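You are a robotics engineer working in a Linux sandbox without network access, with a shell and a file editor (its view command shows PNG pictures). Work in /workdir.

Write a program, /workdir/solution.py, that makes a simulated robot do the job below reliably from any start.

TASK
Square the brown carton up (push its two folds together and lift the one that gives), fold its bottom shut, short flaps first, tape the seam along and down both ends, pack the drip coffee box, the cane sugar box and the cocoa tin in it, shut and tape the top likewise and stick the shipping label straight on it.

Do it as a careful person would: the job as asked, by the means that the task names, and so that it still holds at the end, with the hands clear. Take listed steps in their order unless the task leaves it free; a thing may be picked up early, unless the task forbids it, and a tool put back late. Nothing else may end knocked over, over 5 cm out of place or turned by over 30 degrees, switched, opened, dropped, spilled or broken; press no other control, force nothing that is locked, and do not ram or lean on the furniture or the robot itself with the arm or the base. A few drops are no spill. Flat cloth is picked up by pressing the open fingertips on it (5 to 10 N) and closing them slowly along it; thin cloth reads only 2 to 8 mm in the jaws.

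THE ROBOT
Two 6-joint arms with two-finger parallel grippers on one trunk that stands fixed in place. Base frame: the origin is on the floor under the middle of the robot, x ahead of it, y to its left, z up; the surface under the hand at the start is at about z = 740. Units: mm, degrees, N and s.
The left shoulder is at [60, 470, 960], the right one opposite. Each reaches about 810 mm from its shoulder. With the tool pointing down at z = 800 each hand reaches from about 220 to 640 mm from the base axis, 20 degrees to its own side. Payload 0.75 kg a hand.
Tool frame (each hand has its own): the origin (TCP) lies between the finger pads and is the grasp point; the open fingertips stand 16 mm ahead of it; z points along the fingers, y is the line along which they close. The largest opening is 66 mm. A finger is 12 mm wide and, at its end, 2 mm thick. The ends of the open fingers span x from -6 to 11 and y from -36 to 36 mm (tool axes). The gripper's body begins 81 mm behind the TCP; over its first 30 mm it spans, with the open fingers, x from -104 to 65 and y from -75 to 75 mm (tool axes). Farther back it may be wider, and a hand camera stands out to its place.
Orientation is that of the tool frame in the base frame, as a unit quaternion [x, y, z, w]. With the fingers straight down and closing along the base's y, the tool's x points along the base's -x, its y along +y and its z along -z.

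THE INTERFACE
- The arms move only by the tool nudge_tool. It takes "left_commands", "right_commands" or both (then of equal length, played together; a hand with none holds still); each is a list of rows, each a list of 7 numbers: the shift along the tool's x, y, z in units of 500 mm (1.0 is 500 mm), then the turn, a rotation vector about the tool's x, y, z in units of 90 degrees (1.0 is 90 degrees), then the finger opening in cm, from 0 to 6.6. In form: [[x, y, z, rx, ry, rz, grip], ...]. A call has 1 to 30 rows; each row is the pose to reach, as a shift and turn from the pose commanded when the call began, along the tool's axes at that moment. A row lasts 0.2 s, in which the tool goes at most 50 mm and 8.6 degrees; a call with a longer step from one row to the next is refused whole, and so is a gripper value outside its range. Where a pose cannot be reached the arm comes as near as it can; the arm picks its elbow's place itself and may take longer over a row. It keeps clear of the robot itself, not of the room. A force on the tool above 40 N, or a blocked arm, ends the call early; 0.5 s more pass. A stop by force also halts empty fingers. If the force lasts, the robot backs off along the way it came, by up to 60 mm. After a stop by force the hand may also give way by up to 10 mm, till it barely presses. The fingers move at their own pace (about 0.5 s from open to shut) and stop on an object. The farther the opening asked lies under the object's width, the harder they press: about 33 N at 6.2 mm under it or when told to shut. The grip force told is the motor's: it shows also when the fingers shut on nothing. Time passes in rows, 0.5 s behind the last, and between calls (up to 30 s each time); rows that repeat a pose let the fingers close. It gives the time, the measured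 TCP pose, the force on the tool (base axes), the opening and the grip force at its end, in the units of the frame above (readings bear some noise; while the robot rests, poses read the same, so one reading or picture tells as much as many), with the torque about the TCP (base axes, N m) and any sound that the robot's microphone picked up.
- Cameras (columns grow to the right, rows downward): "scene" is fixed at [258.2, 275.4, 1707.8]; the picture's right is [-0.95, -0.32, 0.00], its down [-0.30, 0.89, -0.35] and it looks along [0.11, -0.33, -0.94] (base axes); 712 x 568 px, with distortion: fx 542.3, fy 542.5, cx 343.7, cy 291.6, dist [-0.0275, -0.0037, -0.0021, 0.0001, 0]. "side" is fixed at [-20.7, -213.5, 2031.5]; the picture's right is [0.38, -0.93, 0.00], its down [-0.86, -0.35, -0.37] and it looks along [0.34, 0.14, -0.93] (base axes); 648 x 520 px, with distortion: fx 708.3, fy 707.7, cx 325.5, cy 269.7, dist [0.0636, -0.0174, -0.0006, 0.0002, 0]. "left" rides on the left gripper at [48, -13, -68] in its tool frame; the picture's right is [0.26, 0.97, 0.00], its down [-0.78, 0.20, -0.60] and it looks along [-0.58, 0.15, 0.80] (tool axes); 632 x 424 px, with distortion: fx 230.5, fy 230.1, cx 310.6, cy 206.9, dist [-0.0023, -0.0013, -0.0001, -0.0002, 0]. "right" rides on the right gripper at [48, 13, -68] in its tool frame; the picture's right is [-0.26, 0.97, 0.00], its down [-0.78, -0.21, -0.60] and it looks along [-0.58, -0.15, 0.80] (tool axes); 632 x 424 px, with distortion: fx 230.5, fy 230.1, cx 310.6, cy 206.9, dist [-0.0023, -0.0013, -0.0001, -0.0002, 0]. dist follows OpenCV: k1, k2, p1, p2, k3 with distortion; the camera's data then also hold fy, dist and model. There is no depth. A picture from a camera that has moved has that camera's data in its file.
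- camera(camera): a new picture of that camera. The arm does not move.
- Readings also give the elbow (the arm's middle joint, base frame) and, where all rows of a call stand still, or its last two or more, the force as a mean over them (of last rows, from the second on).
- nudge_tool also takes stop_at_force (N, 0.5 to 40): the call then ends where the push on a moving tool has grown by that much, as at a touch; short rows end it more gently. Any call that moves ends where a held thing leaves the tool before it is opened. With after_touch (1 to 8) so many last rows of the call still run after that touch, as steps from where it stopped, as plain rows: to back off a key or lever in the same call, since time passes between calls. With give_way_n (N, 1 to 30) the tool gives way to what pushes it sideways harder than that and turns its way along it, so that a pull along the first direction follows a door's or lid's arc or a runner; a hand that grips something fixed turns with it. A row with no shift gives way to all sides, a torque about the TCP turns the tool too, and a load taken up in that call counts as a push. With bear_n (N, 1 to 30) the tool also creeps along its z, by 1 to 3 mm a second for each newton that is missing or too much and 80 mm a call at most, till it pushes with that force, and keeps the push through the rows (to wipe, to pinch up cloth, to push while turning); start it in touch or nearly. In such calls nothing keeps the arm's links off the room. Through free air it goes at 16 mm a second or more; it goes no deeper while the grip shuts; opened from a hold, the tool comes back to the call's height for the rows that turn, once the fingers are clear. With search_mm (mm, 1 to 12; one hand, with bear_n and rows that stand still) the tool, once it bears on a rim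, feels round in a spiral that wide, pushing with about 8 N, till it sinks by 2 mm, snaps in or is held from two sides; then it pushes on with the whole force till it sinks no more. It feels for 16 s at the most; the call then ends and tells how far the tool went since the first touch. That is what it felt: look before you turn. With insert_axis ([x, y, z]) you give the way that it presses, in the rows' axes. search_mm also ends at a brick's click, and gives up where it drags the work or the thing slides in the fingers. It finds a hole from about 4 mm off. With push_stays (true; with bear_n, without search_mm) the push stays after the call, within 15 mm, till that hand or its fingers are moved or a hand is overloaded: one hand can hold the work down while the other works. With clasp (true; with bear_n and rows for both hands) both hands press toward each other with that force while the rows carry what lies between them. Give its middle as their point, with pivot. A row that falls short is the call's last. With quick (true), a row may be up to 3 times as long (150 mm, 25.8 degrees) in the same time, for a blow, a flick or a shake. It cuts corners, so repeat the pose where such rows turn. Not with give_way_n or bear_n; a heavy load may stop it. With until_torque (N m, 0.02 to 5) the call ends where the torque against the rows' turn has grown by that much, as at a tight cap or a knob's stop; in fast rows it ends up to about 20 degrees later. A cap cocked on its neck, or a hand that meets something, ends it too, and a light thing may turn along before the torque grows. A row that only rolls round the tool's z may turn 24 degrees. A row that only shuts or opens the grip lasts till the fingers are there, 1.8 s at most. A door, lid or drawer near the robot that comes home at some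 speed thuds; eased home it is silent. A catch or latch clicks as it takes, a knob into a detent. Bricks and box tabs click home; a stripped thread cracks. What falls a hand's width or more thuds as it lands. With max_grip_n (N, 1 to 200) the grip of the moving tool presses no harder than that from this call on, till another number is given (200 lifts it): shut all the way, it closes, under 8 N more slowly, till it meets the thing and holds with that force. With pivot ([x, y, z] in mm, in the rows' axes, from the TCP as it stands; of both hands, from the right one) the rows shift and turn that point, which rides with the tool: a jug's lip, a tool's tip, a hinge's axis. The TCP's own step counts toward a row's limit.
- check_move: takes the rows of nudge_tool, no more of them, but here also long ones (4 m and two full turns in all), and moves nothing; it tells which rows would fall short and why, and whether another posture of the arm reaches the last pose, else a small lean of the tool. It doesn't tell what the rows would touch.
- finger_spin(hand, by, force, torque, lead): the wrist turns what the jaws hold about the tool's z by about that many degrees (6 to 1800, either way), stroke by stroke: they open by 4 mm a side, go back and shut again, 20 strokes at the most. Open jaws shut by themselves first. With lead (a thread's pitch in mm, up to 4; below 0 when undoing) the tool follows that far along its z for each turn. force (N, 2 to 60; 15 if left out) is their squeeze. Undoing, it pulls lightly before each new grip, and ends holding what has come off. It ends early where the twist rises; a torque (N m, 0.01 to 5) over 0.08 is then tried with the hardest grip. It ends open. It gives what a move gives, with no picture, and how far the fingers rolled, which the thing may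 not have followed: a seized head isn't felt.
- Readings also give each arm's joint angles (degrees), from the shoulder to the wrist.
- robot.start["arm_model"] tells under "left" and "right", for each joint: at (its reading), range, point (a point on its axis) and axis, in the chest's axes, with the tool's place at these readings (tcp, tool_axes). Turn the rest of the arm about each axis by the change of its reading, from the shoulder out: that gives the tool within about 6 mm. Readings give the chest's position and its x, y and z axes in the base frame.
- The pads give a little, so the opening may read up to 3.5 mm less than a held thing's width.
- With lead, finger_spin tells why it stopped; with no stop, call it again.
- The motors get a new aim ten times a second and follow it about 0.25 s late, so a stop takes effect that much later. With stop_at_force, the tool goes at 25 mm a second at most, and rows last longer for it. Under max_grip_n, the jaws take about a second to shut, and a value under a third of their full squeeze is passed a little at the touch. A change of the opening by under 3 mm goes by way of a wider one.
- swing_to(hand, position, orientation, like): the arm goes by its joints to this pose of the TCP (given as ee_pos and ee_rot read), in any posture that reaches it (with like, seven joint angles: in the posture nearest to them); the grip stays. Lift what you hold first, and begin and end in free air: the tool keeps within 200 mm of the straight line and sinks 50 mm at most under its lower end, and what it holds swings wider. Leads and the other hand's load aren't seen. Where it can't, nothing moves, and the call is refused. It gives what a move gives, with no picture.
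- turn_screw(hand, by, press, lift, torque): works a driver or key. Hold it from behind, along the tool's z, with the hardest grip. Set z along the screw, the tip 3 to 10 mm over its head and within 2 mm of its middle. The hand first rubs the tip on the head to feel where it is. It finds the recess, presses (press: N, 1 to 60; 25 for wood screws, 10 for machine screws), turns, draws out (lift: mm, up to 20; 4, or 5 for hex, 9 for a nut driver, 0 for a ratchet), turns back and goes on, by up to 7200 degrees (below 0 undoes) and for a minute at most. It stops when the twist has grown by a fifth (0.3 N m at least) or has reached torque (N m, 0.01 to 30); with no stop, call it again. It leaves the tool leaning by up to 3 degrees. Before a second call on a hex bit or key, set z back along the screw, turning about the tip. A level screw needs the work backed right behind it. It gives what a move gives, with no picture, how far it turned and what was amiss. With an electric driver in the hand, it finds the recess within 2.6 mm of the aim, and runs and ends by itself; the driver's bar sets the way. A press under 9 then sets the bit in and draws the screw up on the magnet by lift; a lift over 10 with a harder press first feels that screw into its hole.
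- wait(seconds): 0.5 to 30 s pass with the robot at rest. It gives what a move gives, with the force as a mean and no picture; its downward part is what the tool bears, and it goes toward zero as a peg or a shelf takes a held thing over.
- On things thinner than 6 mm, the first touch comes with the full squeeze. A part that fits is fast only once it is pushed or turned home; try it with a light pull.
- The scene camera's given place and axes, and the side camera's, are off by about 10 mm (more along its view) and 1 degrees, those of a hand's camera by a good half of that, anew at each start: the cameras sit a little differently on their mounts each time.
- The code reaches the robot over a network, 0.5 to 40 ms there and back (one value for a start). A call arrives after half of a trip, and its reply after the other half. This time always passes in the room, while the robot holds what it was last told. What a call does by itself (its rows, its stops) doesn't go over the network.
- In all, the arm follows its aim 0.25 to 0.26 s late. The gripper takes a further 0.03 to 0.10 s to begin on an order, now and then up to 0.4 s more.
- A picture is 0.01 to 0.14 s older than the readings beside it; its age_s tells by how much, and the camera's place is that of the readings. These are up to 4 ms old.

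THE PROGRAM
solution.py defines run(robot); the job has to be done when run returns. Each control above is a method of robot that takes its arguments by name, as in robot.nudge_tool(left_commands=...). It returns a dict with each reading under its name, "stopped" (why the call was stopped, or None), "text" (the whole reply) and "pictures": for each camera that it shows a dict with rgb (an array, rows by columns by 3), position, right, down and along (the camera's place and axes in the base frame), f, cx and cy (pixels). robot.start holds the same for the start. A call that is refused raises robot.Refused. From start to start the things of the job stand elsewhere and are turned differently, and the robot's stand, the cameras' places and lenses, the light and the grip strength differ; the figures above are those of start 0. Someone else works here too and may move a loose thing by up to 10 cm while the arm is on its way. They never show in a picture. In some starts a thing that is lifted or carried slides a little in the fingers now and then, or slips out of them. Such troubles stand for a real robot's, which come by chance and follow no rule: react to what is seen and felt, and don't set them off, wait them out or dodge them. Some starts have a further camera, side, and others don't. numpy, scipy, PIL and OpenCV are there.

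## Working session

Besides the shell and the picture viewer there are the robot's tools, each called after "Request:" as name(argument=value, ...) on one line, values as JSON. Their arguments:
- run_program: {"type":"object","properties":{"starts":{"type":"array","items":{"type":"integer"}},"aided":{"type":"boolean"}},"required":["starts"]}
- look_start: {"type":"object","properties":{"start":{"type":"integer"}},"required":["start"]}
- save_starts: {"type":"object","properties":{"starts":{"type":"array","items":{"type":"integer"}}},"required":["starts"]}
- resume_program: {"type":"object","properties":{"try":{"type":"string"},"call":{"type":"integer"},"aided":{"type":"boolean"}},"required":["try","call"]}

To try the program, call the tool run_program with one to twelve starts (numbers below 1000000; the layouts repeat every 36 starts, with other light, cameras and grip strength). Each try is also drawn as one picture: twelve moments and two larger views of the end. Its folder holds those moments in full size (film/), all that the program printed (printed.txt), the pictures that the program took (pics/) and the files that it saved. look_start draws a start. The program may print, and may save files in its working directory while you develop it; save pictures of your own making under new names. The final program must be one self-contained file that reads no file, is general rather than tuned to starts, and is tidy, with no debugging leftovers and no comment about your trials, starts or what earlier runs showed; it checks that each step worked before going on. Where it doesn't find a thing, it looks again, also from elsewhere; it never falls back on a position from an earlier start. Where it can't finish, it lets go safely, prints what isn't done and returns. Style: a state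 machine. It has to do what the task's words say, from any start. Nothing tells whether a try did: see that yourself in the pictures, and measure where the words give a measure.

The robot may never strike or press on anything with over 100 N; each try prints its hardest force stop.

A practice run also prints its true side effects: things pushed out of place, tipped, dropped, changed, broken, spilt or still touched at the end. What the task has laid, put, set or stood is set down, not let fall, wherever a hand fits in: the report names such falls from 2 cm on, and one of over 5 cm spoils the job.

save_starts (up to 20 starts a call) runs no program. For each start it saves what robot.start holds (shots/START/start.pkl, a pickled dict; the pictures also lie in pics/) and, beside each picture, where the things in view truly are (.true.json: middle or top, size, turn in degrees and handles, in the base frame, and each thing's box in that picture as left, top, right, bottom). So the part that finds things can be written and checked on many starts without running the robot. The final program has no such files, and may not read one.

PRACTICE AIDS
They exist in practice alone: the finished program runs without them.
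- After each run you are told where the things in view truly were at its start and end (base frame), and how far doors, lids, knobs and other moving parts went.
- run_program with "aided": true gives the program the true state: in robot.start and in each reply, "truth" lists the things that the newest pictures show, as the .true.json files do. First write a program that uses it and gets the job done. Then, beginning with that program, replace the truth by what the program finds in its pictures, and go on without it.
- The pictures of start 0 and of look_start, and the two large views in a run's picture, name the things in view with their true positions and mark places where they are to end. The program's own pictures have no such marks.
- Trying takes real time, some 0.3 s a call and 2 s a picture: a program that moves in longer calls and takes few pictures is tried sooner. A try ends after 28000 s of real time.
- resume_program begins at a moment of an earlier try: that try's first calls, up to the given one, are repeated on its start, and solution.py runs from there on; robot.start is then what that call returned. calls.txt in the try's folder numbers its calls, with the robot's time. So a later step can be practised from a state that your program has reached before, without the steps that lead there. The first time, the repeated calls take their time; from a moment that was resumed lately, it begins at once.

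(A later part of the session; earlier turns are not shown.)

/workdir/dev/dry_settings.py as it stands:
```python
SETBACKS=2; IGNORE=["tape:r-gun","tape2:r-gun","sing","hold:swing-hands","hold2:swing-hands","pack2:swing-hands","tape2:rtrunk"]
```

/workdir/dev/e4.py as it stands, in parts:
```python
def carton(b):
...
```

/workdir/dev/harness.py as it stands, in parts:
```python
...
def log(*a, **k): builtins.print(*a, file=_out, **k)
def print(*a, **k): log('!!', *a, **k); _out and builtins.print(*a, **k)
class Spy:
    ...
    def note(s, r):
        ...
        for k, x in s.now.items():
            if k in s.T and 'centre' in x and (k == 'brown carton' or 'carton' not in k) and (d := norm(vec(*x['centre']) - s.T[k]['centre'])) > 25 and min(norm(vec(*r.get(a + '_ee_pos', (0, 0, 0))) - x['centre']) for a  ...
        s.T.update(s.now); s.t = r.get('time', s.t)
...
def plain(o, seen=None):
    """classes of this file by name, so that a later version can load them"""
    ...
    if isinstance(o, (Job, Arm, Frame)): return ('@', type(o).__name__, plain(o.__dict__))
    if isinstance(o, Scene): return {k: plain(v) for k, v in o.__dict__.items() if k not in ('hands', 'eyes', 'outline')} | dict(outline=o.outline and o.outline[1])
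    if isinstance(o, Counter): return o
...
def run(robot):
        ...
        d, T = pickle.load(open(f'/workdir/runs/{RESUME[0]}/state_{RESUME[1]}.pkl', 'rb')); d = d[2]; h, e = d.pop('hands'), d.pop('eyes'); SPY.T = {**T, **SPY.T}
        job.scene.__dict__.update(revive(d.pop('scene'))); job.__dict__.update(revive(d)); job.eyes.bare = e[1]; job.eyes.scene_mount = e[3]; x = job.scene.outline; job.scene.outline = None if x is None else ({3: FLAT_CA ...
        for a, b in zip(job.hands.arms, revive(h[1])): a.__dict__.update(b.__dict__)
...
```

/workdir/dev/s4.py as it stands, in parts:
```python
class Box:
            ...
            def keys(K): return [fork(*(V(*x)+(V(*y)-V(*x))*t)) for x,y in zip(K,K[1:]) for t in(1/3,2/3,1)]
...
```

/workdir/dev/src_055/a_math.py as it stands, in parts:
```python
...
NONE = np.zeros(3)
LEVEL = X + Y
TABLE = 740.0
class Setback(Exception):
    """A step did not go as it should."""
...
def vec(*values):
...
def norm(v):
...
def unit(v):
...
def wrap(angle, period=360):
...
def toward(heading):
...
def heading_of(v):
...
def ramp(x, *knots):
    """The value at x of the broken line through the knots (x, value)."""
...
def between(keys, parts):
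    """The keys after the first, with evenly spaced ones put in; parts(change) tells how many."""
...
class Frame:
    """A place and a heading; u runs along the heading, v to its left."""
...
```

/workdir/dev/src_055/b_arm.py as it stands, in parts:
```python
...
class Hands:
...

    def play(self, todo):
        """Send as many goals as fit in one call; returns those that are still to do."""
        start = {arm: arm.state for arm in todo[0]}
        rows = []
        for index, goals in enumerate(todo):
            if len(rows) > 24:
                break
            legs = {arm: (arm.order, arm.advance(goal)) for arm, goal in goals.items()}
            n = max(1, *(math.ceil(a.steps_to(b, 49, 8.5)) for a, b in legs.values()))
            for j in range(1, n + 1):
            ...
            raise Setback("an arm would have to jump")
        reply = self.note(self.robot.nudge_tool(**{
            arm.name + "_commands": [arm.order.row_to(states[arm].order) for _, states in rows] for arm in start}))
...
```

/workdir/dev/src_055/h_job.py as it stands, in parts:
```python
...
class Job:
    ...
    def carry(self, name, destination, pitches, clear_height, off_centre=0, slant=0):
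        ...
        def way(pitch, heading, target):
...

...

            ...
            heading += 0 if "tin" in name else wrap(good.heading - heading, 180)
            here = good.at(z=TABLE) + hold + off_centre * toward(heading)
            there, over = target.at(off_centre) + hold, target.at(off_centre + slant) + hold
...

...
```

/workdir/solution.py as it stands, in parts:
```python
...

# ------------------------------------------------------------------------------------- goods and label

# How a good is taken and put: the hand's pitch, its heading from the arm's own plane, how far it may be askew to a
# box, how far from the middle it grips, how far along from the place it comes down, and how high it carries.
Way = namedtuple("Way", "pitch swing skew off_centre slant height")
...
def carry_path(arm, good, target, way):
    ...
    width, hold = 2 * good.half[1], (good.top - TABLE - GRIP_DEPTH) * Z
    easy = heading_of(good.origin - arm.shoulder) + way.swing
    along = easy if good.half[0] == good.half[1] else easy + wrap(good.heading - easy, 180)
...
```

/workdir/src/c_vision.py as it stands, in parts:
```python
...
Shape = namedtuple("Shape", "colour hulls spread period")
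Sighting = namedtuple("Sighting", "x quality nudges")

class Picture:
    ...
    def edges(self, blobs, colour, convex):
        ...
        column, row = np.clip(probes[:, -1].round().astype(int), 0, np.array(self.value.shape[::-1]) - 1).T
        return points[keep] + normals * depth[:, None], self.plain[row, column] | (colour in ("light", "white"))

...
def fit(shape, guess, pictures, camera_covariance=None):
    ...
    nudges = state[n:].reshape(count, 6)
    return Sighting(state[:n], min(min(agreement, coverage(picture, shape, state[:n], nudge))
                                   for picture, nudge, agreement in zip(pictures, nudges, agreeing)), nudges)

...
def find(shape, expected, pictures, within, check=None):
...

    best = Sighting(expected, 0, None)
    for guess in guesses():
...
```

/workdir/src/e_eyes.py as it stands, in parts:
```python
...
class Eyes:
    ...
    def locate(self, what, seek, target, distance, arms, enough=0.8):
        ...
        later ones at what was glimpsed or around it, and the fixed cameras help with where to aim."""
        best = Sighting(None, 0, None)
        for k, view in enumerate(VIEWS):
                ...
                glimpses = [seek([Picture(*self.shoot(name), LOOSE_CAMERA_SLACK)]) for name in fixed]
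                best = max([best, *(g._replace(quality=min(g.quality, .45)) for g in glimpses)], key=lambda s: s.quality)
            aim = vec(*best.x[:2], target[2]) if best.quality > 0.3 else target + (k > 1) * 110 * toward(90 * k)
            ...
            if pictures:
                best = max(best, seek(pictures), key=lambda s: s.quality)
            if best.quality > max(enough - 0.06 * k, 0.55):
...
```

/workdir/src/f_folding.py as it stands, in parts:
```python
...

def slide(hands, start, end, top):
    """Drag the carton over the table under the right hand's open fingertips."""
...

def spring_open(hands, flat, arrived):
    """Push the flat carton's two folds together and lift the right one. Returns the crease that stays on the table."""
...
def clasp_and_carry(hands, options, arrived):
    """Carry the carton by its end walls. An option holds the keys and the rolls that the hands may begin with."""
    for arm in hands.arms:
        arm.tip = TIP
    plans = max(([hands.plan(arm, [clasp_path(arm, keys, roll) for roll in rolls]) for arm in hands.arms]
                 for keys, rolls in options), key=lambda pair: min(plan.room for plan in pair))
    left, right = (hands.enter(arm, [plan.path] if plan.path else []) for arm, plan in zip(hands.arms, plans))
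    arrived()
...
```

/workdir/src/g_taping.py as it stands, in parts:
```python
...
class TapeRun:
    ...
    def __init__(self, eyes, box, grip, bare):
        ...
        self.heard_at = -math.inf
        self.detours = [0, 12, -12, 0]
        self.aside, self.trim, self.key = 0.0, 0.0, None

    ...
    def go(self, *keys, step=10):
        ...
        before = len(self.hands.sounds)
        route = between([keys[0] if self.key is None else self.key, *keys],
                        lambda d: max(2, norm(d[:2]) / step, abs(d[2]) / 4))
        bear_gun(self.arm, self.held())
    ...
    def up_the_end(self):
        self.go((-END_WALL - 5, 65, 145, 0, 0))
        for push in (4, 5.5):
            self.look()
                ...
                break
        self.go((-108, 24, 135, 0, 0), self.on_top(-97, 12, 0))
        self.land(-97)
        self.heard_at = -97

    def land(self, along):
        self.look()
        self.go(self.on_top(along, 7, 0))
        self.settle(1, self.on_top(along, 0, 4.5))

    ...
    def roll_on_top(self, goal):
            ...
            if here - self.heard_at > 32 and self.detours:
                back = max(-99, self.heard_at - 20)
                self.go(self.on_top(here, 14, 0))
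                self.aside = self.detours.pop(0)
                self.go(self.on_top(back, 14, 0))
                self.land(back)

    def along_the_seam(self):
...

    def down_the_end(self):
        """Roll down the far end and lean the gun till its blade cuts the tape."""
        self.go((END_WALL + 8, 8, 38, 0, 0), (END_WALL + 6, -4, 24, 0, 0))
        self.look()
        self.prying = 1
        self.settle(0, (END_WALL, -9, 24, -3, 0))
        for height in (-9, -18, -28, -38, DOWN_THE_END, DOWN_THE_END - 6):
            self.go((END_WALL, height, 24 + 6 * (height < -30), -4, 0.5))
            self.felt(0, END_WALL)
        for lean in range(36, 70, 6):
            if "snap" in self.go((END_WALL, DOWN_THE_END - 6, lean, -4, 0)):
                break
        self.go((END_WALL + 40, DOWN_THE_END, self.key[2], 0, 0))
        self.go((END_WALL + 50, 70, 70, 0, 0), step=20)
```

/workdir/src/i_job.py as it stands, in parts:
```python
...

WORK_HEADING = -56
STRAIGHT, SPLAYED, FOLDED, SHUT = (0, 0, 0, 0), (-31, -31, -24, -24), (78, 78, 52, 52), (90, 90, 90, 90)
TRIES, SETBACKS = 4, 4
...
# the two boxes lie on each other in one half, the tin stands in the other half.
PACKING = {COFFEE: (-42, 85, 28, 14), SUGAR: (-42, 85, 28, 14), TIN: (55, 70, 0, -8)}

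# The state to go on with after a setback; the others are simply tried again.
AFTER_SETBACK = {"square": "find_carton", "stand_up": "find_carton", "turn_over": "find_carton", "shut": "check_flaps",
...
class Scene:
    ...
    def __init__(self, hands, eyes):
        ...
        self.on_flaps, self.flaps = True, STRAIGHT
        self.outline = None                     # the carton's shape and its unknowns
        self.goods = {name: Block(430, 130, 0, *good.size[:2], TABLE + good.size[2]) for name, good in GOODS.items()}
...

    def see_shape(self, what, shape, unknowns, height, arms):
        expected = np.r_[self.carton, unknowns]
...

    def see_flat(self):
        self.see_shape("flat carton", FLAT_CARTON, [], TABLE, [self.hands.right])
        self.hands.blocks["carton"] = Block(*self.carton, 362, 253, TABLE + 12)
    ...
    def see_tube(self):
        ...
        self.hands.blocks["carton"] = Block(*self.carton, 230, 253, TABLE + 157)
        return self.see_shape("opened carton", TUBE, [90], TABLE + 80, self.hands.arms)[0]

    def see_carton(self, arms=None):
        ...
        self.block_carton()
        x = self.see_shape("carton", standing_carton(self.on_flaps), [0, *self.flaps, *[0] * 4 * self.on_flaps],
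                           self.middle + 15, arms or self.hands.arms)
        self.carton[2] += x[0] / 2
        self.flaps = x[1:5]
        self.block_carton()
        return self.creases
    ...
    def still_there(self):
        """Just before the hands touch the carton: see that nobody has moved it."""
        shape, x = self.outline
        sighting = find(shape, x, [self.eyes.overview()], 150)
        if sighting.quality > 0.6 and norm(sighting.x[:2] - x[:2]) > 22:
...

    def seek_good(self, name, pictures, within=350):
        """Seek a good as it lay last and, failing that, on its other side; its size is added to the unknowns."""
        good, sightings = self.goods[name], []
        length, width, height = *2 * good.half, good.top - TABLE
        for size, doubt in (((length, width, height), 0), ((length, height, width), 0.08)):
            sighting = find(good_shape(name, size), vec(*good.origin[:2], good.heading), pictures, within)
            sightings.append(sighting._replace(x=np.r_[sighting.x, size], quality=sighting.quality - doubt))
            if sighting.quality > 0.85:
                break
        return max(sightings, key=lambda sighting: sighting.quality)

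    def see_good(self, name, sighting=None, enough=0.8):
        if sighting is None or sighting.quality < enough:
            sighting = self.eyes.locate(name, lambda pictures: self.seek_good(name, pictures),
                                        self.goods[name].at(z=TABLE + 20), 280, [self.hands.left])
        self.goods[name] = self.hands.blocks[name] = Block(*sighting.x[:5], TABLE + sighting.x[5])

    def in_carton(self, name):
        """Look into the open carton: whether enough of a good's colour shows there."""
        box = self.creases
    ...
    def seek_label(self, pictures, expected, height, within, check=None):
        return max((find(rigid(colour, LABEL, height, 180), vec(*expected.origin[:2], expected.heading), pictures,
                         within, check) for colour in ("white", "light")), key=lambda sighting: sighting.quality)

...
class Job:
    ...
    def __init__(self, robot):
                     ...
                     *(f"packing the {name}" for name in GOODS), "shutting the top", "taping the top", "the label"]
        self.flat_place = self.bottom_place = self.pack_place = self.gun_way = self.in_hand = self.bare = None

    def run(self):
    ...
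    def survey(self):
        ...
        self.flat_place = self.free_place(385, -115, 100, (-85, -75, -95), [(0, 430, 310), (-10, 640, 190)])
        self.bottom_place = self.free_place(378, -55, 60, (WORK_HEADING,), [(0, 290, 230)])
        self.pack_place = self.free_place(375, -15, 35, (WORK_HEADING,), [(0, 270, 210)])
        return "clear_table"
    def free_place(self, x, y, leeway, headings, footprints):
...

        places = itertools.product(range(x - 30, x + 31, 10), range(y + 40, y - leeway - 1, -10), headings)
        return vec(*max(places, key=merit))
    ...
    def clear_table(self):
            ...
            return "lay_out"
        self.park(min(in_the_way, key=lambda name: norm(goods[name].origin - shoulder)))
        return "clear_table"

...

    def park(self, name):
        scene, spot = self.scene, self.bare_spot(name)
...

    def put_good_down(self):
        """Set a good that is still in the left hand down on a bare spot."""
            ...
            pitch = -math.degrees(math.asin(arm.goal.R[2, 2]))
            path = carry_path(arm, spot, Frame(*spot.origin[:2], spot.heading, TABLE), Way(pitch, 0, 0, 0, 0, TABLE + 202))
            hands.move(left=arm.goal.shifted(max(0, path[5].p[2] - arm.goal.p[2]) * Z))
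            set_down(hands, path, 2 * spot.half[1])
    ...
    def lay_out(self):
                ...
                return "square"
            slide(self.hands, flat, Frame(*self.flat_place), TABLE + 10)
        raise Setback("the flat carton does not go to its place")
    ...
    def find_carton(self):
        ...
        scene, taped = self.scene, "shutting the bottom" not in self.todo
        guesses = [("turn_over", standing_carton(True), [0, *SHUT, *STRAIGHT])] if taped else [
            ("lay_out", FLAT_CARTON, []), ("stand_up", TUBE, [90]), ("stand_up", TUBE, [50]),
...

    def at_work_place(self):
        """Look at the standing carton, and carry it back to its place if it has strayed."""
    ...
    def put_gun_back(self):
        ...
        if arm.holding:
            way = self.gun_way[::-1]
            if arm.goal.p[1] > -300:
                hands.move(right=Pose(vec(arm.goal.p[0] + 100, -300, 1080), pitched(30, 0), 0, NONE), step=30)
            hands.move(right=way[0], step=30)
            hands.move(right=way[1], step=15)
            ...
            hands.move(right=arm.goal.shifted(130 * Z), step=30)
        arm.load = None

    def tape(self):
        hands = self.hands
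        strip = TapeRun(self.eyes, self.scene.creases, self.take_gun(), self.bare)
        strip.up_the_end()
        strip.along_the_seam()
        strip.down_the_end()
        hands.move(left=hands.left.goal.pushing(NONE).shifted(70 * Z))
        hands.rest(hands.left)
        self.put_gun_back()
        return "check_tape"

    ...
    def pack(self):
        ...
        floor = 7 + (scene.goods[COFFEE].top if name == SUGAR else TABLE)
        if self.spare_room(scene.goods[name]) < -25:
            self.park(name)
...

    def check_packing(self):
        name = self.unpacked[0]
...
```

View /workdir/view/m.png

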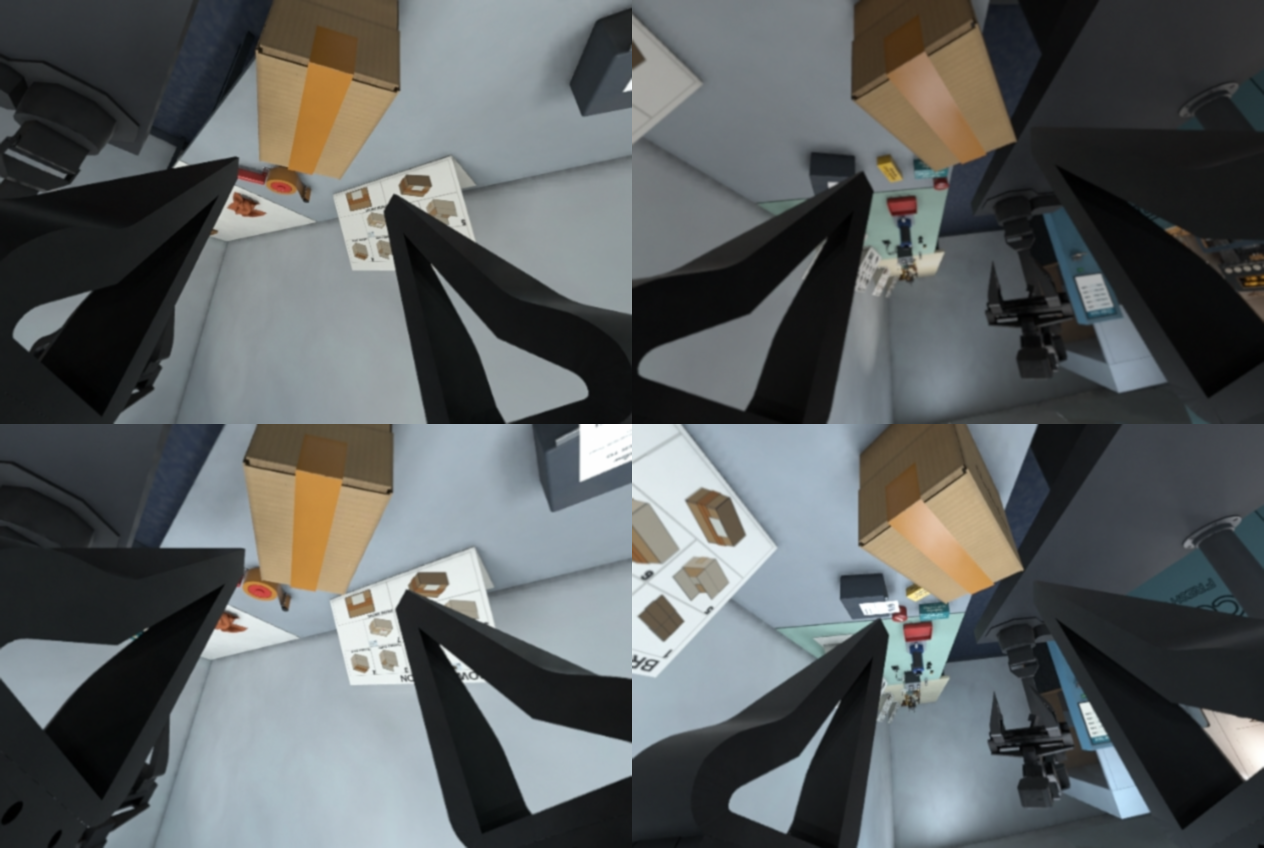

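```bash
cd /workdir && cat tools/ed.py && cat > /tmp/e1.py <<'E'
exec(open('/workdir/tools/ed.py').read())
# rollback also when a goal is out of reach
span('''        start = {arm: arm.state for arm in todo[0]}
        rows = []''', '''        reply = self.note(self.robot.nudge_tool(**{''', '''        start = {arm: arm.state for arm in todo[0]}
        try:
            rows = self.rows_for(todo)
        finally:
            for arm, state in start.items():
                arm.state = state
''')
sub('''    def play(self, todo):''', '''    @staticmethod
    def rows_for(todo):
        """The rows of one call: for each, the number of its goal and the arms' states."""
        rows = []
        for index, goals in enumerate(todo):
            if len(rows) > 24:
                break
            legs = {arm: (arm.order, arm.advance(goal)) for arm, goal in goals.items()}
            n = max(1, *(math.ceil(a.steps_to(b, 49, 8.5)) for a, b in legs.values()))
            for j in range(1, n + 1):
                for arm, (a, b) in legs.items():
                    arm.order = a.blend(b, j / n)
                rows.append((index, {arm: arm.state for arm in legs}))
        if len(rows) > 30:
            raise Setback("an arm would have to jump")
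        return rows

    def play(self, todo):''')
# sightings know their shape
sub('Sighting = namedtuple("Sighting", "x quality nudges")', 'Sighting = namedtuple("Sighting", "shape x quality nudges")')
sub('''    return Sighting(state[:n], min(min(agreement, coverage(picture, shape, state[:n], nudge))
                                   for picture, nudge, agreement in zip(pictures, nudges, agreeing)), nudges)''',
'''    quality = min(min(agreement, coverage(picture, shape, state[:n], nudge))
                  for picture, nudge, agreement in zip(pictures, nudges, agreeing))
    return Sighting(shape, state[:n], quality, nudges)


def best_of(sightings):
    return max(sightings, key=lambda sighting: sighting.quality)''')
sub('best = Sighting(expected, 0, None)', 'best = Sighting(shape, expected, 0, None)')
sub('best = Sighting(None, 0, None)', 'best = Sighting(None, None, 0, None)')
sub('''best = max([best, *(g._replace(quality=min(g.quality, .45)) for g in glimpses)], key=lambda s: s.quality)''',
    '''best = best_of([best, *(glimpse._replace(quality=min(glimpse.quality, .45)) for glimpse in glimpses)])''')
sub('best = max(best, seek(pictures), key=lambda s: s.quality)', 'best = best_of([best, seek(pictures)])')
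# a colour that fades into a highlight is no edge
sub('''        return points[keep] + normals * depth[:, None], self.plain[row, column] | (colour in ("light", "white"))''',
'''        sharp = np.ptp(np.log(beyond / profile[:, 0]), axis=1) > 0.12      # not a colour that fades into a highlight
        own = self.plain[row, column] & sharp | (colour in ("light", "white"))
        return points[keep] + normals * depth[:, None], own''')
# taping
sub('''        self.go((-108, 24, 135, 0, 0), self.on_top(-97, 12, 0))
        self.land(-97)
        self.heard_at = -97

    def land(self, along):
        self.look()
        self.go(self.on_top(along, 7, 0))
''', '''        self.go((-108, 24, 140, 0, 0))
        self.look()
        self.land(-101)
        self.heard_at = -97

    def land(self, along):
        self.go(self.on_top(along, 14, 0))
        self.go(self.on_top(along, 7, 0))
''')
sub('''                back = max(-99, self.heard_at - 20)
                self.go(self.on_top(here, 14, 0))
                self.aside = self.detours.pop(0)
                self.go(self.on_top(back, 14, 0))
                self.land(back)
''', '''                self.go(self.on_top(here, 14, 0))
                self.aside = self.detours.pop(0)
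                self.land(max(-101, self.heard_at - 20))
''')
sub('self.detours = [0, 12, -12, 0]', 'self.detours = [-12, 12, 0, -24, 24]')
span('''    def down_the_end(self):''', '''# ------------------------------------------------------------------------------------- goods and label''', '''    def down_the_end(self):
        """Roll down the far end, from just under its edge, and lean the gun till its blade cuts the tape."""
        def on_wall(height, push=4, lean=24):
            return END_WALL + 7 * (push == 0), height, lean, -push, 0

        def roll(*heights):
            for height in heights:
                self.go(on_wall(height, lean=24 + 6 * (height < -30)))
                self.felt(0, END_WALL)

        self.go(on_wall(8, 0, 38), on_wall(-4, 0))
        self.look()
        self.prying, self.heard_at = 1, -math.inf
        for first, aside in ((-5, 0), (-1, -10), (1, 20)):
            self.aside += aside
            self.go(on_wall(first, 0))
            self.settle(0, on_wall(first - 3, 3))
            for _ in range(4):
                roll(first)
                if self.place[1] > first - 3:
                    break
            roll(-12, -20, -29, -38)
            if self.heard_at > -math.inf or not self.bare[-3:].any():
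                break
            self.go(on_wall(-38, 0))
        roll(DOWN_THE_END, DOWN_THE_END - 6)
        for lean in range(36, 70, 6):
            if "snap" in self.go(on_wall(DOWN_THE_END - 6, lean=lean)):
                break

    def leave(self):
        """Back off the carton and fly the gun over it to the near end."""
        along, height, lean = self.key[:3]
        if abs(along) > OUTER_LENGTH:
            along = math.copysign(END_WALL + 40, along)
        self.go((along, height + 6, lean, 0, 0))
        self.go((along, 60, ramp(along, (-160, 120), (160, 70)), 0, 0), (-END_WALL - 50, 60, 120, 0, 0), step=24)


''')
sub('self.aside, self.trim, self.key = 0.0, 0.0, None', 'self.aside, self.trim, self.key = 0.0, 0.0, (-END_WALL - 5, 65, 145, 0, 0)')
sub('''        route = between([keys[0] if self.key is None else self.key, *keys],
                        lambda d: max(2, norm(d[:2]) / step, abs(d[2]) / 4))''', '''        route = between([self.key, *keys], lambda d: max(2, norm(d[:2]) / step, abs(d[2]) / 4))''')
sub('        self.go((-END_WALL - 5, 65, 145, 0, 0))\n', '        self.go(self.key)\n')
span('''            way = self.gun_way[::-1]''', '''            hands.move(right=way[0], step=30)''', '''            way = self.gun_way[::-1]
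            if self.strip:
                self.strip.leave()
''')
sub('''        arm.load = None

    def tape(self):
        hands = self.hands
        strip = TapeRun(self.eyes, self.scene.creases, self.take_gun(), self.bare)
        strip.up_the_end()
        strip.along_the_seam()
        strip.down_the_end()
        hands.move(left=hands.left.goal.pushing(NONE).shifted(70 * Z))
        hands.rest(hands.left)
        self.put_gun_back()
''', '''        arm.load = self.strip = None

    def tape(self):
        hands = self.hands
        self.strip = TapeRun(self.eyes, self.scene.creases, self.take_gun(), self.bare)
        self.strip.up_the_end()
        self.strip.along_the_seam()
        self.strip.down_the_end()
        self.put_gun_back()
        hands.move(left=hands.left.goal.pushing(NONE).shifted(70 * Z))
''')
sub('''        self.flat_place = self.bottom_place = self.pack_place = self.gun_way = self.in_hand = self.bare = None
''', '''        self.flat_place = self.bottom_place = self.pack_place = None
        self.gun_way = self.strip = self.bare = self.in_hand = None
''')
sub('''        for arm in hands.arms:
            arm.holding = arm.holding and hands.gap(arm) > 8
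        low = [arm for arm in hands.arms if hands.clearance(arm, arm.q) < 20 or arm.holding]
''', '''        for arm in hands.arms:
            arm.holding = arm.holding and hands.gap(arm) > 8
        low = [arm for arm in hands.arms
               if (arm is hands.left if arm.holding else hands.clearance(arm, arm.q) < 20)]
''')
sub('WORK_HEADING = -56\n', 'BOTTOM_HEADING, PACK_HEADING = -56, -50\n')
sub('self.free_place(378, -55, 60, (WORK_HEADING,)', 'self.free_place(378, -55, 60, (BOTTOM_HEADING,)')
sub('self.free_place(375, -15, 35, (WORK_HEADING,)', 'self.free_place(372, -20, 30, (PACK_HEADING,)')
sub('''        places = itertools.product(range(x - 30, x + 31, 10), range(y + 40, y - leeway - 1, -10), headings)''',
    '''        places = itertools.product(range(x - 30, x + 31, 10), range(y + 20, y - leeway - 1, -10), headings)''')
sub('        self.flaps = x[1:5]\n', '        self.flaps = np.minimum(x[1:5], 90)\n')
# goods
span('''    easy = heading_of(good.origin - arm.shoulder) + way.swing''', '''    here = good.at(z=TABLE)''', '''    own = heading_of(good.origin - arm.shoulder)
    along = (own if good.half[0] == good.half[1] else good.heading) + way.swing
    taken, put = along + np.clip(wrap(own - along), -way.skew, way.skew), target.heading
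''')
sub('''# How a good is taken and put: the hand's pitch, its heading from the arm's own plane, how far it may be askew to a
# box, how far from the middle it grips, how far along from the place it comes down, and how high it carries.''',
'''# How a good is taken and put: the hand's pitch, its heading from a box's length or else from the arm's own plane,
# how far it may be askew to a box, how far from the middle it grips, how far along from the place it comes down,
# and how high it carries.''')
span('''def slide(hands, start, end, top):''', '''def spring_open(''', '''def slide(hands, arm, name, start, end, grip, press):
    """Drag a thing over the table under the fingertips."""
    twist, top = wrap(end.heading - start.heading, 180), hands.blocks[name].top - 2
    own = heading_of((start.origin + end.origin) / 2 - arm.shoulder)
    places = [start.origin, end.origin]
    if norm(end.origin - start.origin) < 4 * abs(twist):
        places.insert(1, (start.origin + end.origin) / 2 + start.v * np.sign(400 - start.origin[0] or 1) * 35)
    drags = [0.3 * press * unit(b - a) for a, b in itertools.pairwise(places)]

    def path(pitch):
        def on(k, height, push=NONE):
            heading = own + twist * (k / (len(places) - 1) - 0.5)
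            return arm.pose(places[k] * LEVEL + (top + height) * Z, pitch, heading, 0, grip, push, LOWER_EDGE)

        last, down = len(drags), -press * Z
        dragging = [on(k + j, 0, drag + down) for k, drag in enumerate(drags) for j in (0, 1)]
        return [on(0, 90), on(0, 12), on(0, 0, down), *dragging, on(last, 0, down), on(last, 12), on(last, 90)]

    arm.tip = LOWER_EDGE
    poses = hands.enter(arm, [path(pitch) for pitch in (80, 65, 50, 38, 28)], ("carton", name))
    for leg, step in ((poses[:2], 20), (poses[2:-1], 9), (poses[-1:], 20)):
        hands.move(**{arm.name: leg}, step=step)


''')
sub('slide(self.hands, flat, Frame(*self.flat_place), TABLE + 10)', 'slide(self.hands, self.hands.right, "carton", flat, Frame(*self.flat_place), OPEN, 10)')
span('''    def see_shape(self, what''', '''    def see_flat(self):''', '''    def see_shape(self, what, guesses, height, arms):
        """Find the carton in one of the shapes guessed, each with its further unknowns; returns those as seen."""
        def seek(pictures):
            return best_of(find(shape, np.r_[self.carton, unknowns], pictures, 280) for shape, unknowns in guesses)

        self.outline = self.eyes.locate(what, seek, vec(*self.carton[:2], height), 410, arms, 0.7)
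        self.carton = self.outline.x[:3].copy()
        return self.outline.x[3:]

''')
sub('self.see_shape("flat carton", FLAT_CARTON, [], TABLE', 'self.see_shape("flat carton", [(FLAT_CARTON, [])], TABLE')
sub('self.see_shape("opened carton", TUBE, [90], TABLE + 80', 'self.see_shape("opened carton", [(TUBE, [90])], TABLE + 80')
sub('''        x = self.see_shape("carton", standing_carton(self.on_flaps), [0, *self.flaps, *[0] * 4 * self.on_flaps],
                           self.middle + 15, arms or self.hands.arms)''', '''        guess = standing_carton(self.on_flaps), [0, *self.flaps, *[0] * 4 * self.on_flaps]
        x = self.see_shape("carton", [guess], self.middle + 15, arms or self.hands.arms)''')
sub("# the carton's shape and its unknowns", "# the carton's last sighting")
sub('        shape, x = self.outline\n', '        shape, x = self.outline[:2]\n', 2)
span('''    def seek_good(self, name''', '''    def in_carton(self''', '''    def seek_good(self, name, pictures, within=350):
        """Seek a good as it lay last and, failing that, on its other side."""
        good, sightings = self.goods[name], []
        length, width, height = *2 * good.half, good.top - TABLE
        for size, doubt in (((length, width, height), 0), ((length, height, width), 0.08)):
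            sighting = find(good_shape(name, size), vec(*good.origin[:2], good.heading), pictures, within)
            sightings.append(sighting._replace(quality=sighting.quality - doubt))
            if sighting.quality > 0.85:
                break
        return best_of(sightings)

    def see_good(self, name, sighting=None, enough=0.8):
        if sighting is None or sighting.quality < enough:
            sighting = self.eyes.locate(name, lambda pictures: self.seek_good(name, pictures),
                                        self.goods[name].at(z=TABLE + 20), 280, [self.hands.left])
        length, width, height = np.ptp(sighting.shape.hulls(NONE)[0], axis=0).round()
        self.goods[name] = self.hands.blocks[name] = Block(*sighting.x, length, width, TABLE + height)

''')
sub('''        return max((find(rigid(colour, LABEL, height, 180), vec(*expected.origin[:2], expected.heading), pictures,
                         within, check) for colour in ("white", "light")), key=lambda sighting: sighting.quality)''',
'''        return best_of(find(rigid(colour, LABEL, height, 180), vec(*expected.origin[:2], expected.heading), pictures,
                            within, check) for colour in ("white", "light"))''')
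span('''        guesses = [("turn_over", standing_carton(True)''', '''    def at_work_place(self):''', '''        guesses = [(standing_carton(True), [0, *SHUT, *STRAIGHT])] if taped else [
            (FLAT_CARTON, []), (TUBE, [90]), (TUBE, [50]), (standing_carton(True), [0] * 9)]
        self.hands.blocks["carton"] = Block(*scene.carton, 330, 330, TABLE + (180 if taped else 255))
        scene.see_shape("carton", guesses, TABLE + 80, self.hands.arms)
        if not taped:
            return "lay_out" if scene.outline.shape is FLAT_CARTON else "stand_up" if scene.outline.shape is TUBE else "shut"
        if scene.see_tape()[3:-3].max() > 2 * TAPE_CONTRAST:
            return "turn_over"
        scene.on_flaps, scene.flaps = False, STRAIGHT
        return "splay"

''')
span('''    def park(self, name):''', '''    def put_good_down(self):''', '''    def carry_paths(self, name, ways, target):
        return [carry_path(self.hands.left, self.scene.goods[name], target, way) for way in ways]

    def can_carry(self, name, ways, target):
        return self.hands.plan(self.hands.left, self.carry_paths(name, ways, target), ("carton", name)).room > -5

    def pull_nearer(self, name):
        """Drag a good toward the left shoulder, on a way that is free."""
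        hands, good = self.hands, self.scene.goods[name]
        inward = heading_of(hands.left.shoulder - good.origin)

        def merit(shift):
            sweep = [Block(*(good.origin + t * shift)[:2], good.heading, *2 * good.half) for t in (.25, .5, .75, 1)]
            gap = min(place.gap(block) for place in sweep for other, block in hands.blocks.items() if other != name)
            return shift @ toward(inward) + 6 * min(gap - 12, 0)

        shift = max((length * toward(inward + off) for length in (40, 70, 100) for off in range(-60, 61, 20)), key=merit)
        end = Block(*(good.origin + shift)[:2], good.heading, *2 * good.half, good.top)
        slide(hands, hands.left, name, good, end, 0, 6)
        self.scene.goods[name] = hands.blocks[name] = end
        self.scene.see_good(name)

    def park(self, name):
        scene, spot = self.scene, self.bare_spot(name)
        target = Frame(*spot.origin[:2], spot.heading, TABLE)
        ways = [Way(pitch, swing, skew, 0, 0, TABLE + 105)
                for skew in (0, 18) for pitch in (85, 70, 55, 42) for swing in SWINGS[name]]
        if not self.can_carry(name, ways, target):
            return self.pull_nearer(name)
        self.carry(name, ways, lambda: target)
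        scene.goods[name] = self.hands.blocks[name] = spot
        scene.see_good(name, scene.seek_good(name, [self.eyes.snap(self.hands.left)], 60), 0.6)

    def carry(self, name, ways, target, look_at_target=None):
        """Reach for a good, look at it from close by, take it and set it down on the frame that target() gives."""
        hands, scene, arm = self.hands, self.scene, self.hands.left
        arm.tip = TIP
        for _ in range(TRIES):
            before, paths = scene.goods[name], self.carry_paths(name, ways, target())
            path = hands.enter(arm, paths, ("carton", name))
            hands.move(left=path[1], step=25)
            sighting = scene.seek_good(name, [self.eyes.snap(arm)], 130)
            if sighting.quality > 0.5 and norm(sighting.x[:2] - before.origin[:2]) < 15:
                break
            hands.move(left=path[0], step=25)
            scene.see_good(name, sighting)
        else:
            raise Setback(f"the {name} does not stay where it was seen")
        scene.see_good(name, sighting, 0.5)
        good, way = scene.goods[name], next(way for way, other in zip(ways, paths) if other is path)
        self.in_hand = name
        pick_up(hands, carry_path(arm, good, target(), way), 2 * good.half[1])
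        del hands.blocks[name]
        if look_at_target:
            look_at_target()
        set_down(hands, carry_path(arm, good, target(), way), 2 * good.half[1])

''')
sub('''TIN: (55, 70, 0, -8)}
''', '''TIN: (55, 70, 0, -8)}
SWINGS = {COFFEE: (0, 180), SUGAR: (0, 180), TIN: (0, 35, -35, 70, -70)}
''')
span('''        if self.spare_room(scene.goods[name]) < -25:''', '''    def check_packing(self):''', '''        ways = [Way(pitch, swing, 0, off_centre, slant, TABLE + 202) for swing in SWINGS[name]]

        def target():
            return Frame(*scene.creases.at(u)[:2], scene.carton[2], floor)

        if self.spare_room(scene.goods[name]) < -25 or not self.can_carry(name, ways, target()):
            self.park(name)
            return "pack" if self.may_repeat("parking") else None
        self.carry(name, ways, target, lambda: scene.see_carton([self.hands.right]))
        return "check_packing"

''')
sub('''        self.park(min(in_the_way, key=lambda name: norm(goods[name].origin - shoulder)))
        return "clear_table"''', '''        name = min(in_the_way, key=lambda name: norm(goods[name].origin - shoulder))
        self.park(name)
        return "clear_table" if self.may_repeat(name) else None''')
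sub('''            path = carry_path(arm, spot, Frame(*spot.origin[:2], spot.heading, TABLE), Way(pitch, 0, 0, 0, 0, TABLE + 202))
''', '''            target = Frame(*spot.origin[:2], spot.heading, TABLE)
            path = carry_path(arm, spot, target, Way(pitch, 0, 0, 0, 0, TABLE + 202))
''')
E
python3 /tmp/e1.py; cat tools/dry.py
```

```text
import glob
def sub(old,new,n=1):
    hits=[f for f in sorted(glob.glob('/workdir/src/*.py'))+['/workdir/dev/harness.py'] if old in open(f).read()]
    assert len(hits)==1 and open(hits[0]).read().count(old)==n,(old[:60],hits,[open(f).read().count(old) for f in hits])
    s=open(hits[0]).read(); open(hits[0],'w').write(s.replace(old,new))
def span(first,upto,new):
    """replace from `first` up to (not including) `upto`"""
    hits=[f for f in sorted(glob.glob('/workdir/src/*.py')) if first in open(f).read()]; assert len(hits)==1,(first,hits)
    s=open(hits[0]).read(); assert s.count(first)==1,first; a=s.index(first); b=s.index(upto,a+1) if upto else len(s); open(hits[0],'w').write(s[:a]+new+s[b:])
"""Kinematic dry run of the whole job on the saved layouts: python3 tools/dry.py [-v] layouts..."""
import sys, glob, pickle, random
for f in sorted(glob.glob('/workdir/src/*.py')): exec(compile(open(f).read(), f, 'exec'))
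sys.path.insert(0, '/workdir/tools'); from layout import things
np.set_printoptions(precision=0, suppress=True, linewidth=170)
V = '-v' in sys.argv
class Refused(Exception): pass
def dry(s):
    T = things(s % 36); rnd = random.Random(s); W = {}; out = []; worst = {}
    w = T['brown carton inside']; f = Frame(*w['top'][:2], w['yaw']); W['flat'] = vec(*f.at(75, 44)[:2], w['yaw'])
    for n, g in GOODS.items(): t = T[n]; W[g.colour] = vec(*t['centre'][:2], t['yaw'])
    t = T['shipping label']; W['white'] = vec(*t['centre'][:2], wrap(t['yaw'] + 90, 180))
    t = T.get('red tape gun')
    W['gun'] = vec(*Frame(*t['centre'][:2], t['yaw']).at(141.5 - 230.5, 33.2 - 50.5)[:2], t['yaw']) if t else vec(*Frame(rnd.uniform(390, 535), rnd.uniform(-600, -470), h := rnd.uniform(-10, 33)).at(-89, -17)[:2], h)
    class R: start = pickle.load(open(f'/workdir/shots/{s % 36}/start.pkl', 'rb'))
    R.Refused = Refused; job = Job(R); H = job.hands; G = globals(); H.calls = H.rows = 0
    def note(key, v):
        k = (str(job.state) + ('' if job.scene.on_flaps else '2'), key); worst[k] = min(worst.get(k, 1e9), v)
    def check(arm):
        q = arm.aim(arm.q, arm.goal.push); m = np.minimum(q - LOWEST, HIGHEST - q); note(arm.name[0] + 'J%d' % (m.argmin() + 1), m.min() - 3)
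        note(arm.name[0] + 'reach', arm.spare_reach(arm.pose_at(q)) - 3); pts = arm.goal.outline(); note(arm.name[0] + 'table', pts[:-4, 2].min() - TABLE - 4)
        note(arm.name[0] + 'trunk', TRUNK.clearance(pts) - 5); note('hands', np.linalg.norm(H.left.goal.outline()[:, None] - H.right.goal.outline(), axis=2).min() - 25)
        note(arm.name[0] + 'D', 60 - norm(arm.pose_at(q).p - arm.goal.p)); note(arm.name[0] + 'sing', abs(q[4]) - 3)
        for n, b in H.blocks.items():
            if n not in ('carton', *H.touch): note(arm.name[0] + '-' + n.split()[-2 if ' box' in n else -1], b.clearance(pts) - 5)
    def play(todo):
        H.calls += math.ceil(len(todo) / 25); H.rows += len(todo)
        for goals in todo:
            for a, g in goals.items(): q = a.q; a.order = a.advance(g); note(a.name[0] + 'jump', 20 - abs(a.q - q).max())
            for a in goals: check(a)
        return []
    def swing(arm, q):
        H.calls += 1; q0 = arm.q; H.touch = ()
        for t in np.linspace(0, 1, 12):
            arm.q = q0 + (q - q0) * t; arm.goal = arm.pose_at(arm.q, arm.goal.grip); pts = arm.goal.outline()
            for n, b in {**H.blocks, 'trunk': TRUNK}.items(): note(arm.name[0] + 'swing-' + n.split()[-1], b.clearance(pts) - 3)
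            note('swing-hands', np.linalg.norm(H.left.goal.outline()[:, None] - H.right.goal.outline(), axis=2).min() - 90)
    H.touch = (); H.play, H.swing, H.wait = play, swing, lambda t: None
    H.where = lambda a: a.goal
    H.tip = lambda a: (p := a.goal.p + a.goal.R @ a.tip) * LEVEL + max(p[2], TABLE) * Z
    H.gap = lambda a: a.goal.grip or (21 if a is H.right else getattr(H, 'width', 0))
    old_enter = H.enter
    def enter(arm, paths, touching=('carton',)):
        p = H.plan(arm, paths, touching); note(arm.name[0] + 'room', p.room)
        if V: out.append(f'   {job.state} {arm.name} room {p.room:.0f} opt {[k for k, x in enumerate(paths) if x is p.path]} {p.q}')
        r = old_enter(arm, paths, touching); H.touch = touching; return r
    H.enter = enter
    job.eyes.snap = lambda arm: type('P', (), dict(slack=CAMERA_SLACK, n=0)); job.eyes.calibrate = lambda flat: flat; job.eyes.overview = lambda: None
    G0 = globals(); G0['tape_contrast'] = lambda *a: np.ones(15); job.scene.in_carton = lambda name: (job.eyes.look(H.left, job.scene.creases.origin, 270, VIEWS[3]) or out.append('   no view'), True)[1]
    job.eyes.bare[:] = job.eyes.cells[:, 0] > 250
    def find(shape, expected, pictures, *a):
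        key = 'x' if shape.colour in ('white', 'light') and a[0] == 70 else 'flat' if shape is FLAT_CARTON else 'gun' if shape is LYING_GUN else shape.colour
        return Sighting(W.get(key, expected).astype(float).copy(), 1, None)
    G['find'] = find; G['fit'] = lambda shape, guess, *a: Sighting(guess, 1, [None])
    def hook(name, before):
        old = getattr(job, name); setattr(job, name, lambda *a, **k: before(old, *a, **k))
    def carry(old, name, ways, target, *a):
        H.width = 2 * job.scene.goods[name].half[1]; r = old(name, ways, target, *a); d = target(); W[GOODS[name].colour] = vec(*d.origin[:2], d.heading)
        if V: out.append(f'   carried {name} to {W[GOODS[name].colour]}')
        H.carried = getattr(H, 'carried', 0) + 1
        if H.carried > 12: raise RuntimeError('endless carrying')
        return r
    hook('carry', carry)
    def slide_(hands, start, end, top): SLIDE(hands, start, end, top); W['flat'] = vec(*end.origin[:2], end.heading)
    G['slide'] = slide_
    def edge(s, axis, sense, keys, expected): s.go(*[k for k in keys if k[1 - axis] < expected + 32])
    TapeRun.roll_to_edge = edge; OLDGO = GO
    TapeRun.go = lambda s, *k, **kw: (GO(s, *k, **kw), setattr(s, 'heard_at', s.key[0]), ['snap'] * (k[-1][2] == 54))[2]
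    G['print'] = lambda *a: out.append('   !! ' + ' '.join(map(str, a)))
    for name, stub in STUBS.items():
        if hasattr(job, name): setattr(job, name, stub)
    job.run(); del G['print']
    bad = [f'{st}:{k}={v:.0f}' for (st, k), v in worst.items() if v < -0.5 and not any(x in f'{st}:{k}' for x in IGNORE)]
    return f'{s} flat {job.flat_place} bot {job.bottom_place} pack {job.pack_place} carried {getattr(H, "carried", 0) - 3} calls {H.calls} rows {H.rows}\n   ' + ' '.join(bad) + ''.join('\n' + o for o in out)
SLIDE, GO = slide, TapeRun.go; STUBS = {}; IGNORE = []
exec(open('/workdir/dev/dry_settings.py').read())
if __name__ == '__main__':
    from multiprocessing import Pool
    ss = [int(a) for a in sys.argv[1:] if a[0] != '-'] or range(36)
    with Pool(maxtasksperchild=1) as p:
        for r in p.imap(dry, ss): print(r)Traceback (most recent call last):
  File "/tmp/e1.py", line 77, in <module>
    span('''    def down_the_end(self):''', '''# ------------------------------------------------------------------------------------- goods and label''', '''    def down_the_end(self):
    ~~~~^^^^^^^^^^^^^^^^^^^^^^^^^^^^^^^^^^^^^^^^^^^^^^^^^^^^^^^^^^^^^^^^^^^^^^^^^^^^^^^^^^^^^^^^^^^^^^^^^^^^^^^^^^^^^^^^^^^^^^^^^^^^^^^^^^^^^^^^^^^^^^^^^^^^^^^^^^^^^^^^^^^^^^^^^^^^^^^^^
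            """Roll down the far end, from just under its edge, and lean the gun till its blade cuts the tape."""
            ^^^^^^^^^^^^^^^^^^^^^^^^^^^^^^^^^^^^^^^^^^^^^^^^^^^^^^^^^^^^^^^^^^^^^^^^^^^^^^^^^^^^^^^^^^^^^^^^^^^^^
    ...<36 lines>...
    
    
    ''')
    ^^^^
  File "<string>", line 9, in span
ValueError: substring not found
```

```bash
cd /workdir && python3 - <<'E'
s=open('/tmp/e1.py').read()
a=s.index("span('''    def down_the_end")
s="exec(open('/workdir/tools/ed.py').read())\n"+s[a:].replace("'''# ------------------------------------------------------------------------------------- goods and label'''","None",1)
exec(s)
exec(open('/workdir/tools/ed.py').read())
sub("outline=o.outline and o.outline[1]","outline=o.outline and o.outline.x")
sub("else ({3: FLAT_CARTON, 4: TUBE, 8: standing_carton(False), 12: standing_carton(True)}[len(x)], x)","else Sighting({3: FLAT_CARTON, 4: TUBE, 8: standing_carton(False), 12: standing_carton(True)}[len(x)], x, 1, None)")
sub("and (k == 'brown carton' or 'carton' not in k)","and (k == 'brown carton' or 'carton' not in k) and k != 'leaflet'")
s=open('tools/dry.py').read()
s=s.replace("Sighting(W.get(key, expected).astype(float).copy(), 1, None)","Sighting(shape, W.get(key, expected).astype(float).copy(), 1, None)").replace("Sighting(guess, 1, [None])","Sighting(shape, guess, 1, [None])")
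s=s.replace("def slide_(hands, start, end, top): SLIDE(hands, start, end, top); W['flat'] = vec(*end.origin[:2], end.heading)","def slide_(hands, arm, name, start, end, *a): SLIDE(hands, arm, name, start, end, *a); W['flat' if name == 'carton' else GOODS[name].colour] = vec(*end.origin[:2], end.heading); name == 'carton' or out.append(f'   pulled {name} {start.origin} {end.origin}')")
open('tools/dry.py','w').write(s)
E
echo 'SETBACKS=4; IGNORE=["tape:r-gun","tape2:r-gun","sing","hold:swing-hands","hold2:swing-hands","pack2:swing-hands","tape2:rtrunk","check_flaps:swing-hands","check_flaps2:swing-hands","splay2:hands"]' > dev/dry_settings.py
time python3 tools/dry.py 2 14 16 18 28 12
```

```text
2 flat [365. -95. -75.] bot [378. -55. -56.] pack [372. -30. -50.] carried 3 calls 414 rows 1949
   stand_up:ltrunk=-1 pack2:hands=-3 check_packing2:swing-hands=-4 shut2:lroom=-1 shut2:ltrunk=-5 stick_label2:hands=-4
14 flat [ 385. -115.  -85.] bot [378. -55. -56.] pack [372. -20. -50.] carried 3 calls 418 rows 1981
   pack2:hands=-3 check_packing2:swing-hands=-3 shut2:lroom=-1 shut2:ltrunk=-6 stick_label2:hands=-4
   pulled cocoa tin [580. -39.   0.] [509.  31.   0.]
16 flat [ 385. -115.  -75.] bot [378. -55. -56.] pack [372. -20. -50.] carried 3 calls 366 rows 1708
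   pack2:hands=-3 check_packing2:swing-hands=-3 shut2:lroom=-1 shut2:ltrunk=-6 stick_label2:lroom=-19
   !! stick_label: the left arm has no room for this
   !! stick_label: the left arm has no room for this
   !! stick_label: the left arm has no room for this
   !! stick_label: the left arm has no room for this
   !! Not done: the label
18 flat [ 355. -175.  -85.] bot [358. -95. -56.] pack [342. -50. -50.] carried 0 calls 211 rows 839
   square:lD=-2 square:l-feeder=-1 square:r-gun=-16 stand_up:ltrunk=-8 stand_up:lroom=-2 turn_over:lroom=-11
   !! turn_over: the left arm has no room for this
   !! turn_over: the left arm has no room for this
   !! turn_over: the left arm has no room for this
   !! turn_over: the left arm has no room for this
   !! Not done: packing the drip coffee box, packing the cane sugar box, packing the cocoa tin, shutting the top, taping the top, the label
28 flat [ 385. -115.  -75.] bot [378. -55. -56.] pack [372. -20. -50.] carried 3 calls 413 rows 1947
   clear_table:lroom=-5 pack2:hands=-11 check_packing2:swing-hands=-3 shut2:lroom=-1 shut2:ltrunk=-6
12 flat [ 385. -115.  -85.] bot [378. -55. -56.] pack [372. -20. -50.] carried 2 calls 401 rows 1882
   pack2:hands=-11 check_packing2:swing-hands=-3 shut2:lroom=-1 shut2:ltrunk=-6 stick_label2:hands=-5
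real	1m28.918s
user	2m45.780s
sys	0m0.418s
```

```bash
cd /workdir && cat > dev/why.py <<'E'
# appended to dry settings: explains the room of each option when the best is poor
_plan = Hands.plan
def plan(s, arm, paths, touching=('carton',)):
    p = _plan(s, arm, paths, touching)
    if p.room < WHY and not getattr(s, 'told', 0) > 1:
        s.told = getattr(s, 'told', 0) + 1; import builtins; blocks = {n: b for n, b in s.blocks.items() if n not in touching}
        for k, path in enumerate(paths[:12]):
            poses = [(0, path[0])] + [(i + 1, a.blend(b, j / n)) for i, (a, b) in enumerate(itertools.pairwise(path)) for n in [math.ceil(a.steps_to(b.pushing(a.push), 40, 8))] for j in range(1, n + 1)]
            for q in arm.postures(path[0]):
                w = {}
                def note(key, v, i):
                    if v < w.get(key, (5, 0))[0]: w[key] = (round(v), i)
                for i, pose in poses:
                    note('reach', arm.spare_reach(pose) / 2, i)
                    if arm.spare_reach(pose) < 2: break
                    new = arm.posture_near(pose, q); m = np.minimum(new - LOWEST, HIGHEST - new) - 3; note('J%d' % (m.argmin() + 1), m.min(), i); note('jump', 45 - abs(new - q).max(), i); q = new
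                    pts = pose.outline(); note('table', (pts[:-4, 2].min() - TABLE - 2) / 2, i)
                    for n, b in {**blocks, 'trunk': TRUNK}.items(): note(n, b.clearance(pts) / 2, i)
                builtins.print(arm.name, k, len(path), w)
    return p
Hands.plan = plan
E
cp dev/dry_settings.py /tmp/ds.py; (echo 'WHY=-8;SETBACKS=1'; cat dev/why.py) >> dev/dry_settings.py; python3 tools/dry.py 16 | head -14 | cut -c1-150; python3 tools/dry.py 18 | cut -c1-150| head -60; cp /tmp/ds.py dev/dry_settings.py; python3 - <<'E'
import sys; sys.path.insert(0,'/workdir/tools'); from layout import things
for s in range(36):
    t=things(s)['shipping label']; print(s,[round(x) for x in t['centre'][:2]],round((t['yaw']+90+90)%180-90),end='; ')
E
```

```text
16 flat [ 385. -115.  -75.] bot [378. -55. -56.] pack [372. -20. -50.] carried -2 calls 19 rows 59
   
   !! Not done: squaring the carton, shutting the bottom, taping the bottom, packing the drip coffee box, packing the cane sugar box, packing the coco
18 flat [ 355. -175.  -85.] bot [358. -95. -56.] pack [342. -50. -50.] carried -2 calls 20 rows 56
   
   !! Not done: squaring the carton, shutting the bottom, taping the bottom, packing the drip coffee box, packing the cane sugar box, packing the coco
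0 [509, 271] -11; 1 [468, 226] 12; 2 [542, 52] 2; 3 [609, 292] -16; 4 [471, 161] -26; 5 [559, 182] 12; 6 [459, 145] 3; 7 [548, 175] 2; 8 [578, 125] -15; 9 [585, 174] 6; 10 [531, 208] 0; 11 [531, 108] 0; 12 [531, 258] 0; 13 [587, 174] 6; 14 [605, 122] 35; 15 [581, 146] -35; 16 [571, 64] 32; 17 [551, 139] -21; 18 [461, 92] 0; 19 [523, 297] 10; 20 [583, 190] -28; 21 [569, 246] -13; 22 [597, 265] -31; 23 [596, 209] 27; 24 [436, 169] 6; 25 [581, 208] 0; 26 [473, 199] 3; 27 [551, 65] -1; 28 [552, 148] 4; 29 [609, 52] -23; 30 [630, 129] 9; 31 [549, 276] -3; 32 [562, 153] 10; 33 [555, 176] 27; 34 [557, 110] -27; 35 [540, 159] 4; 
```

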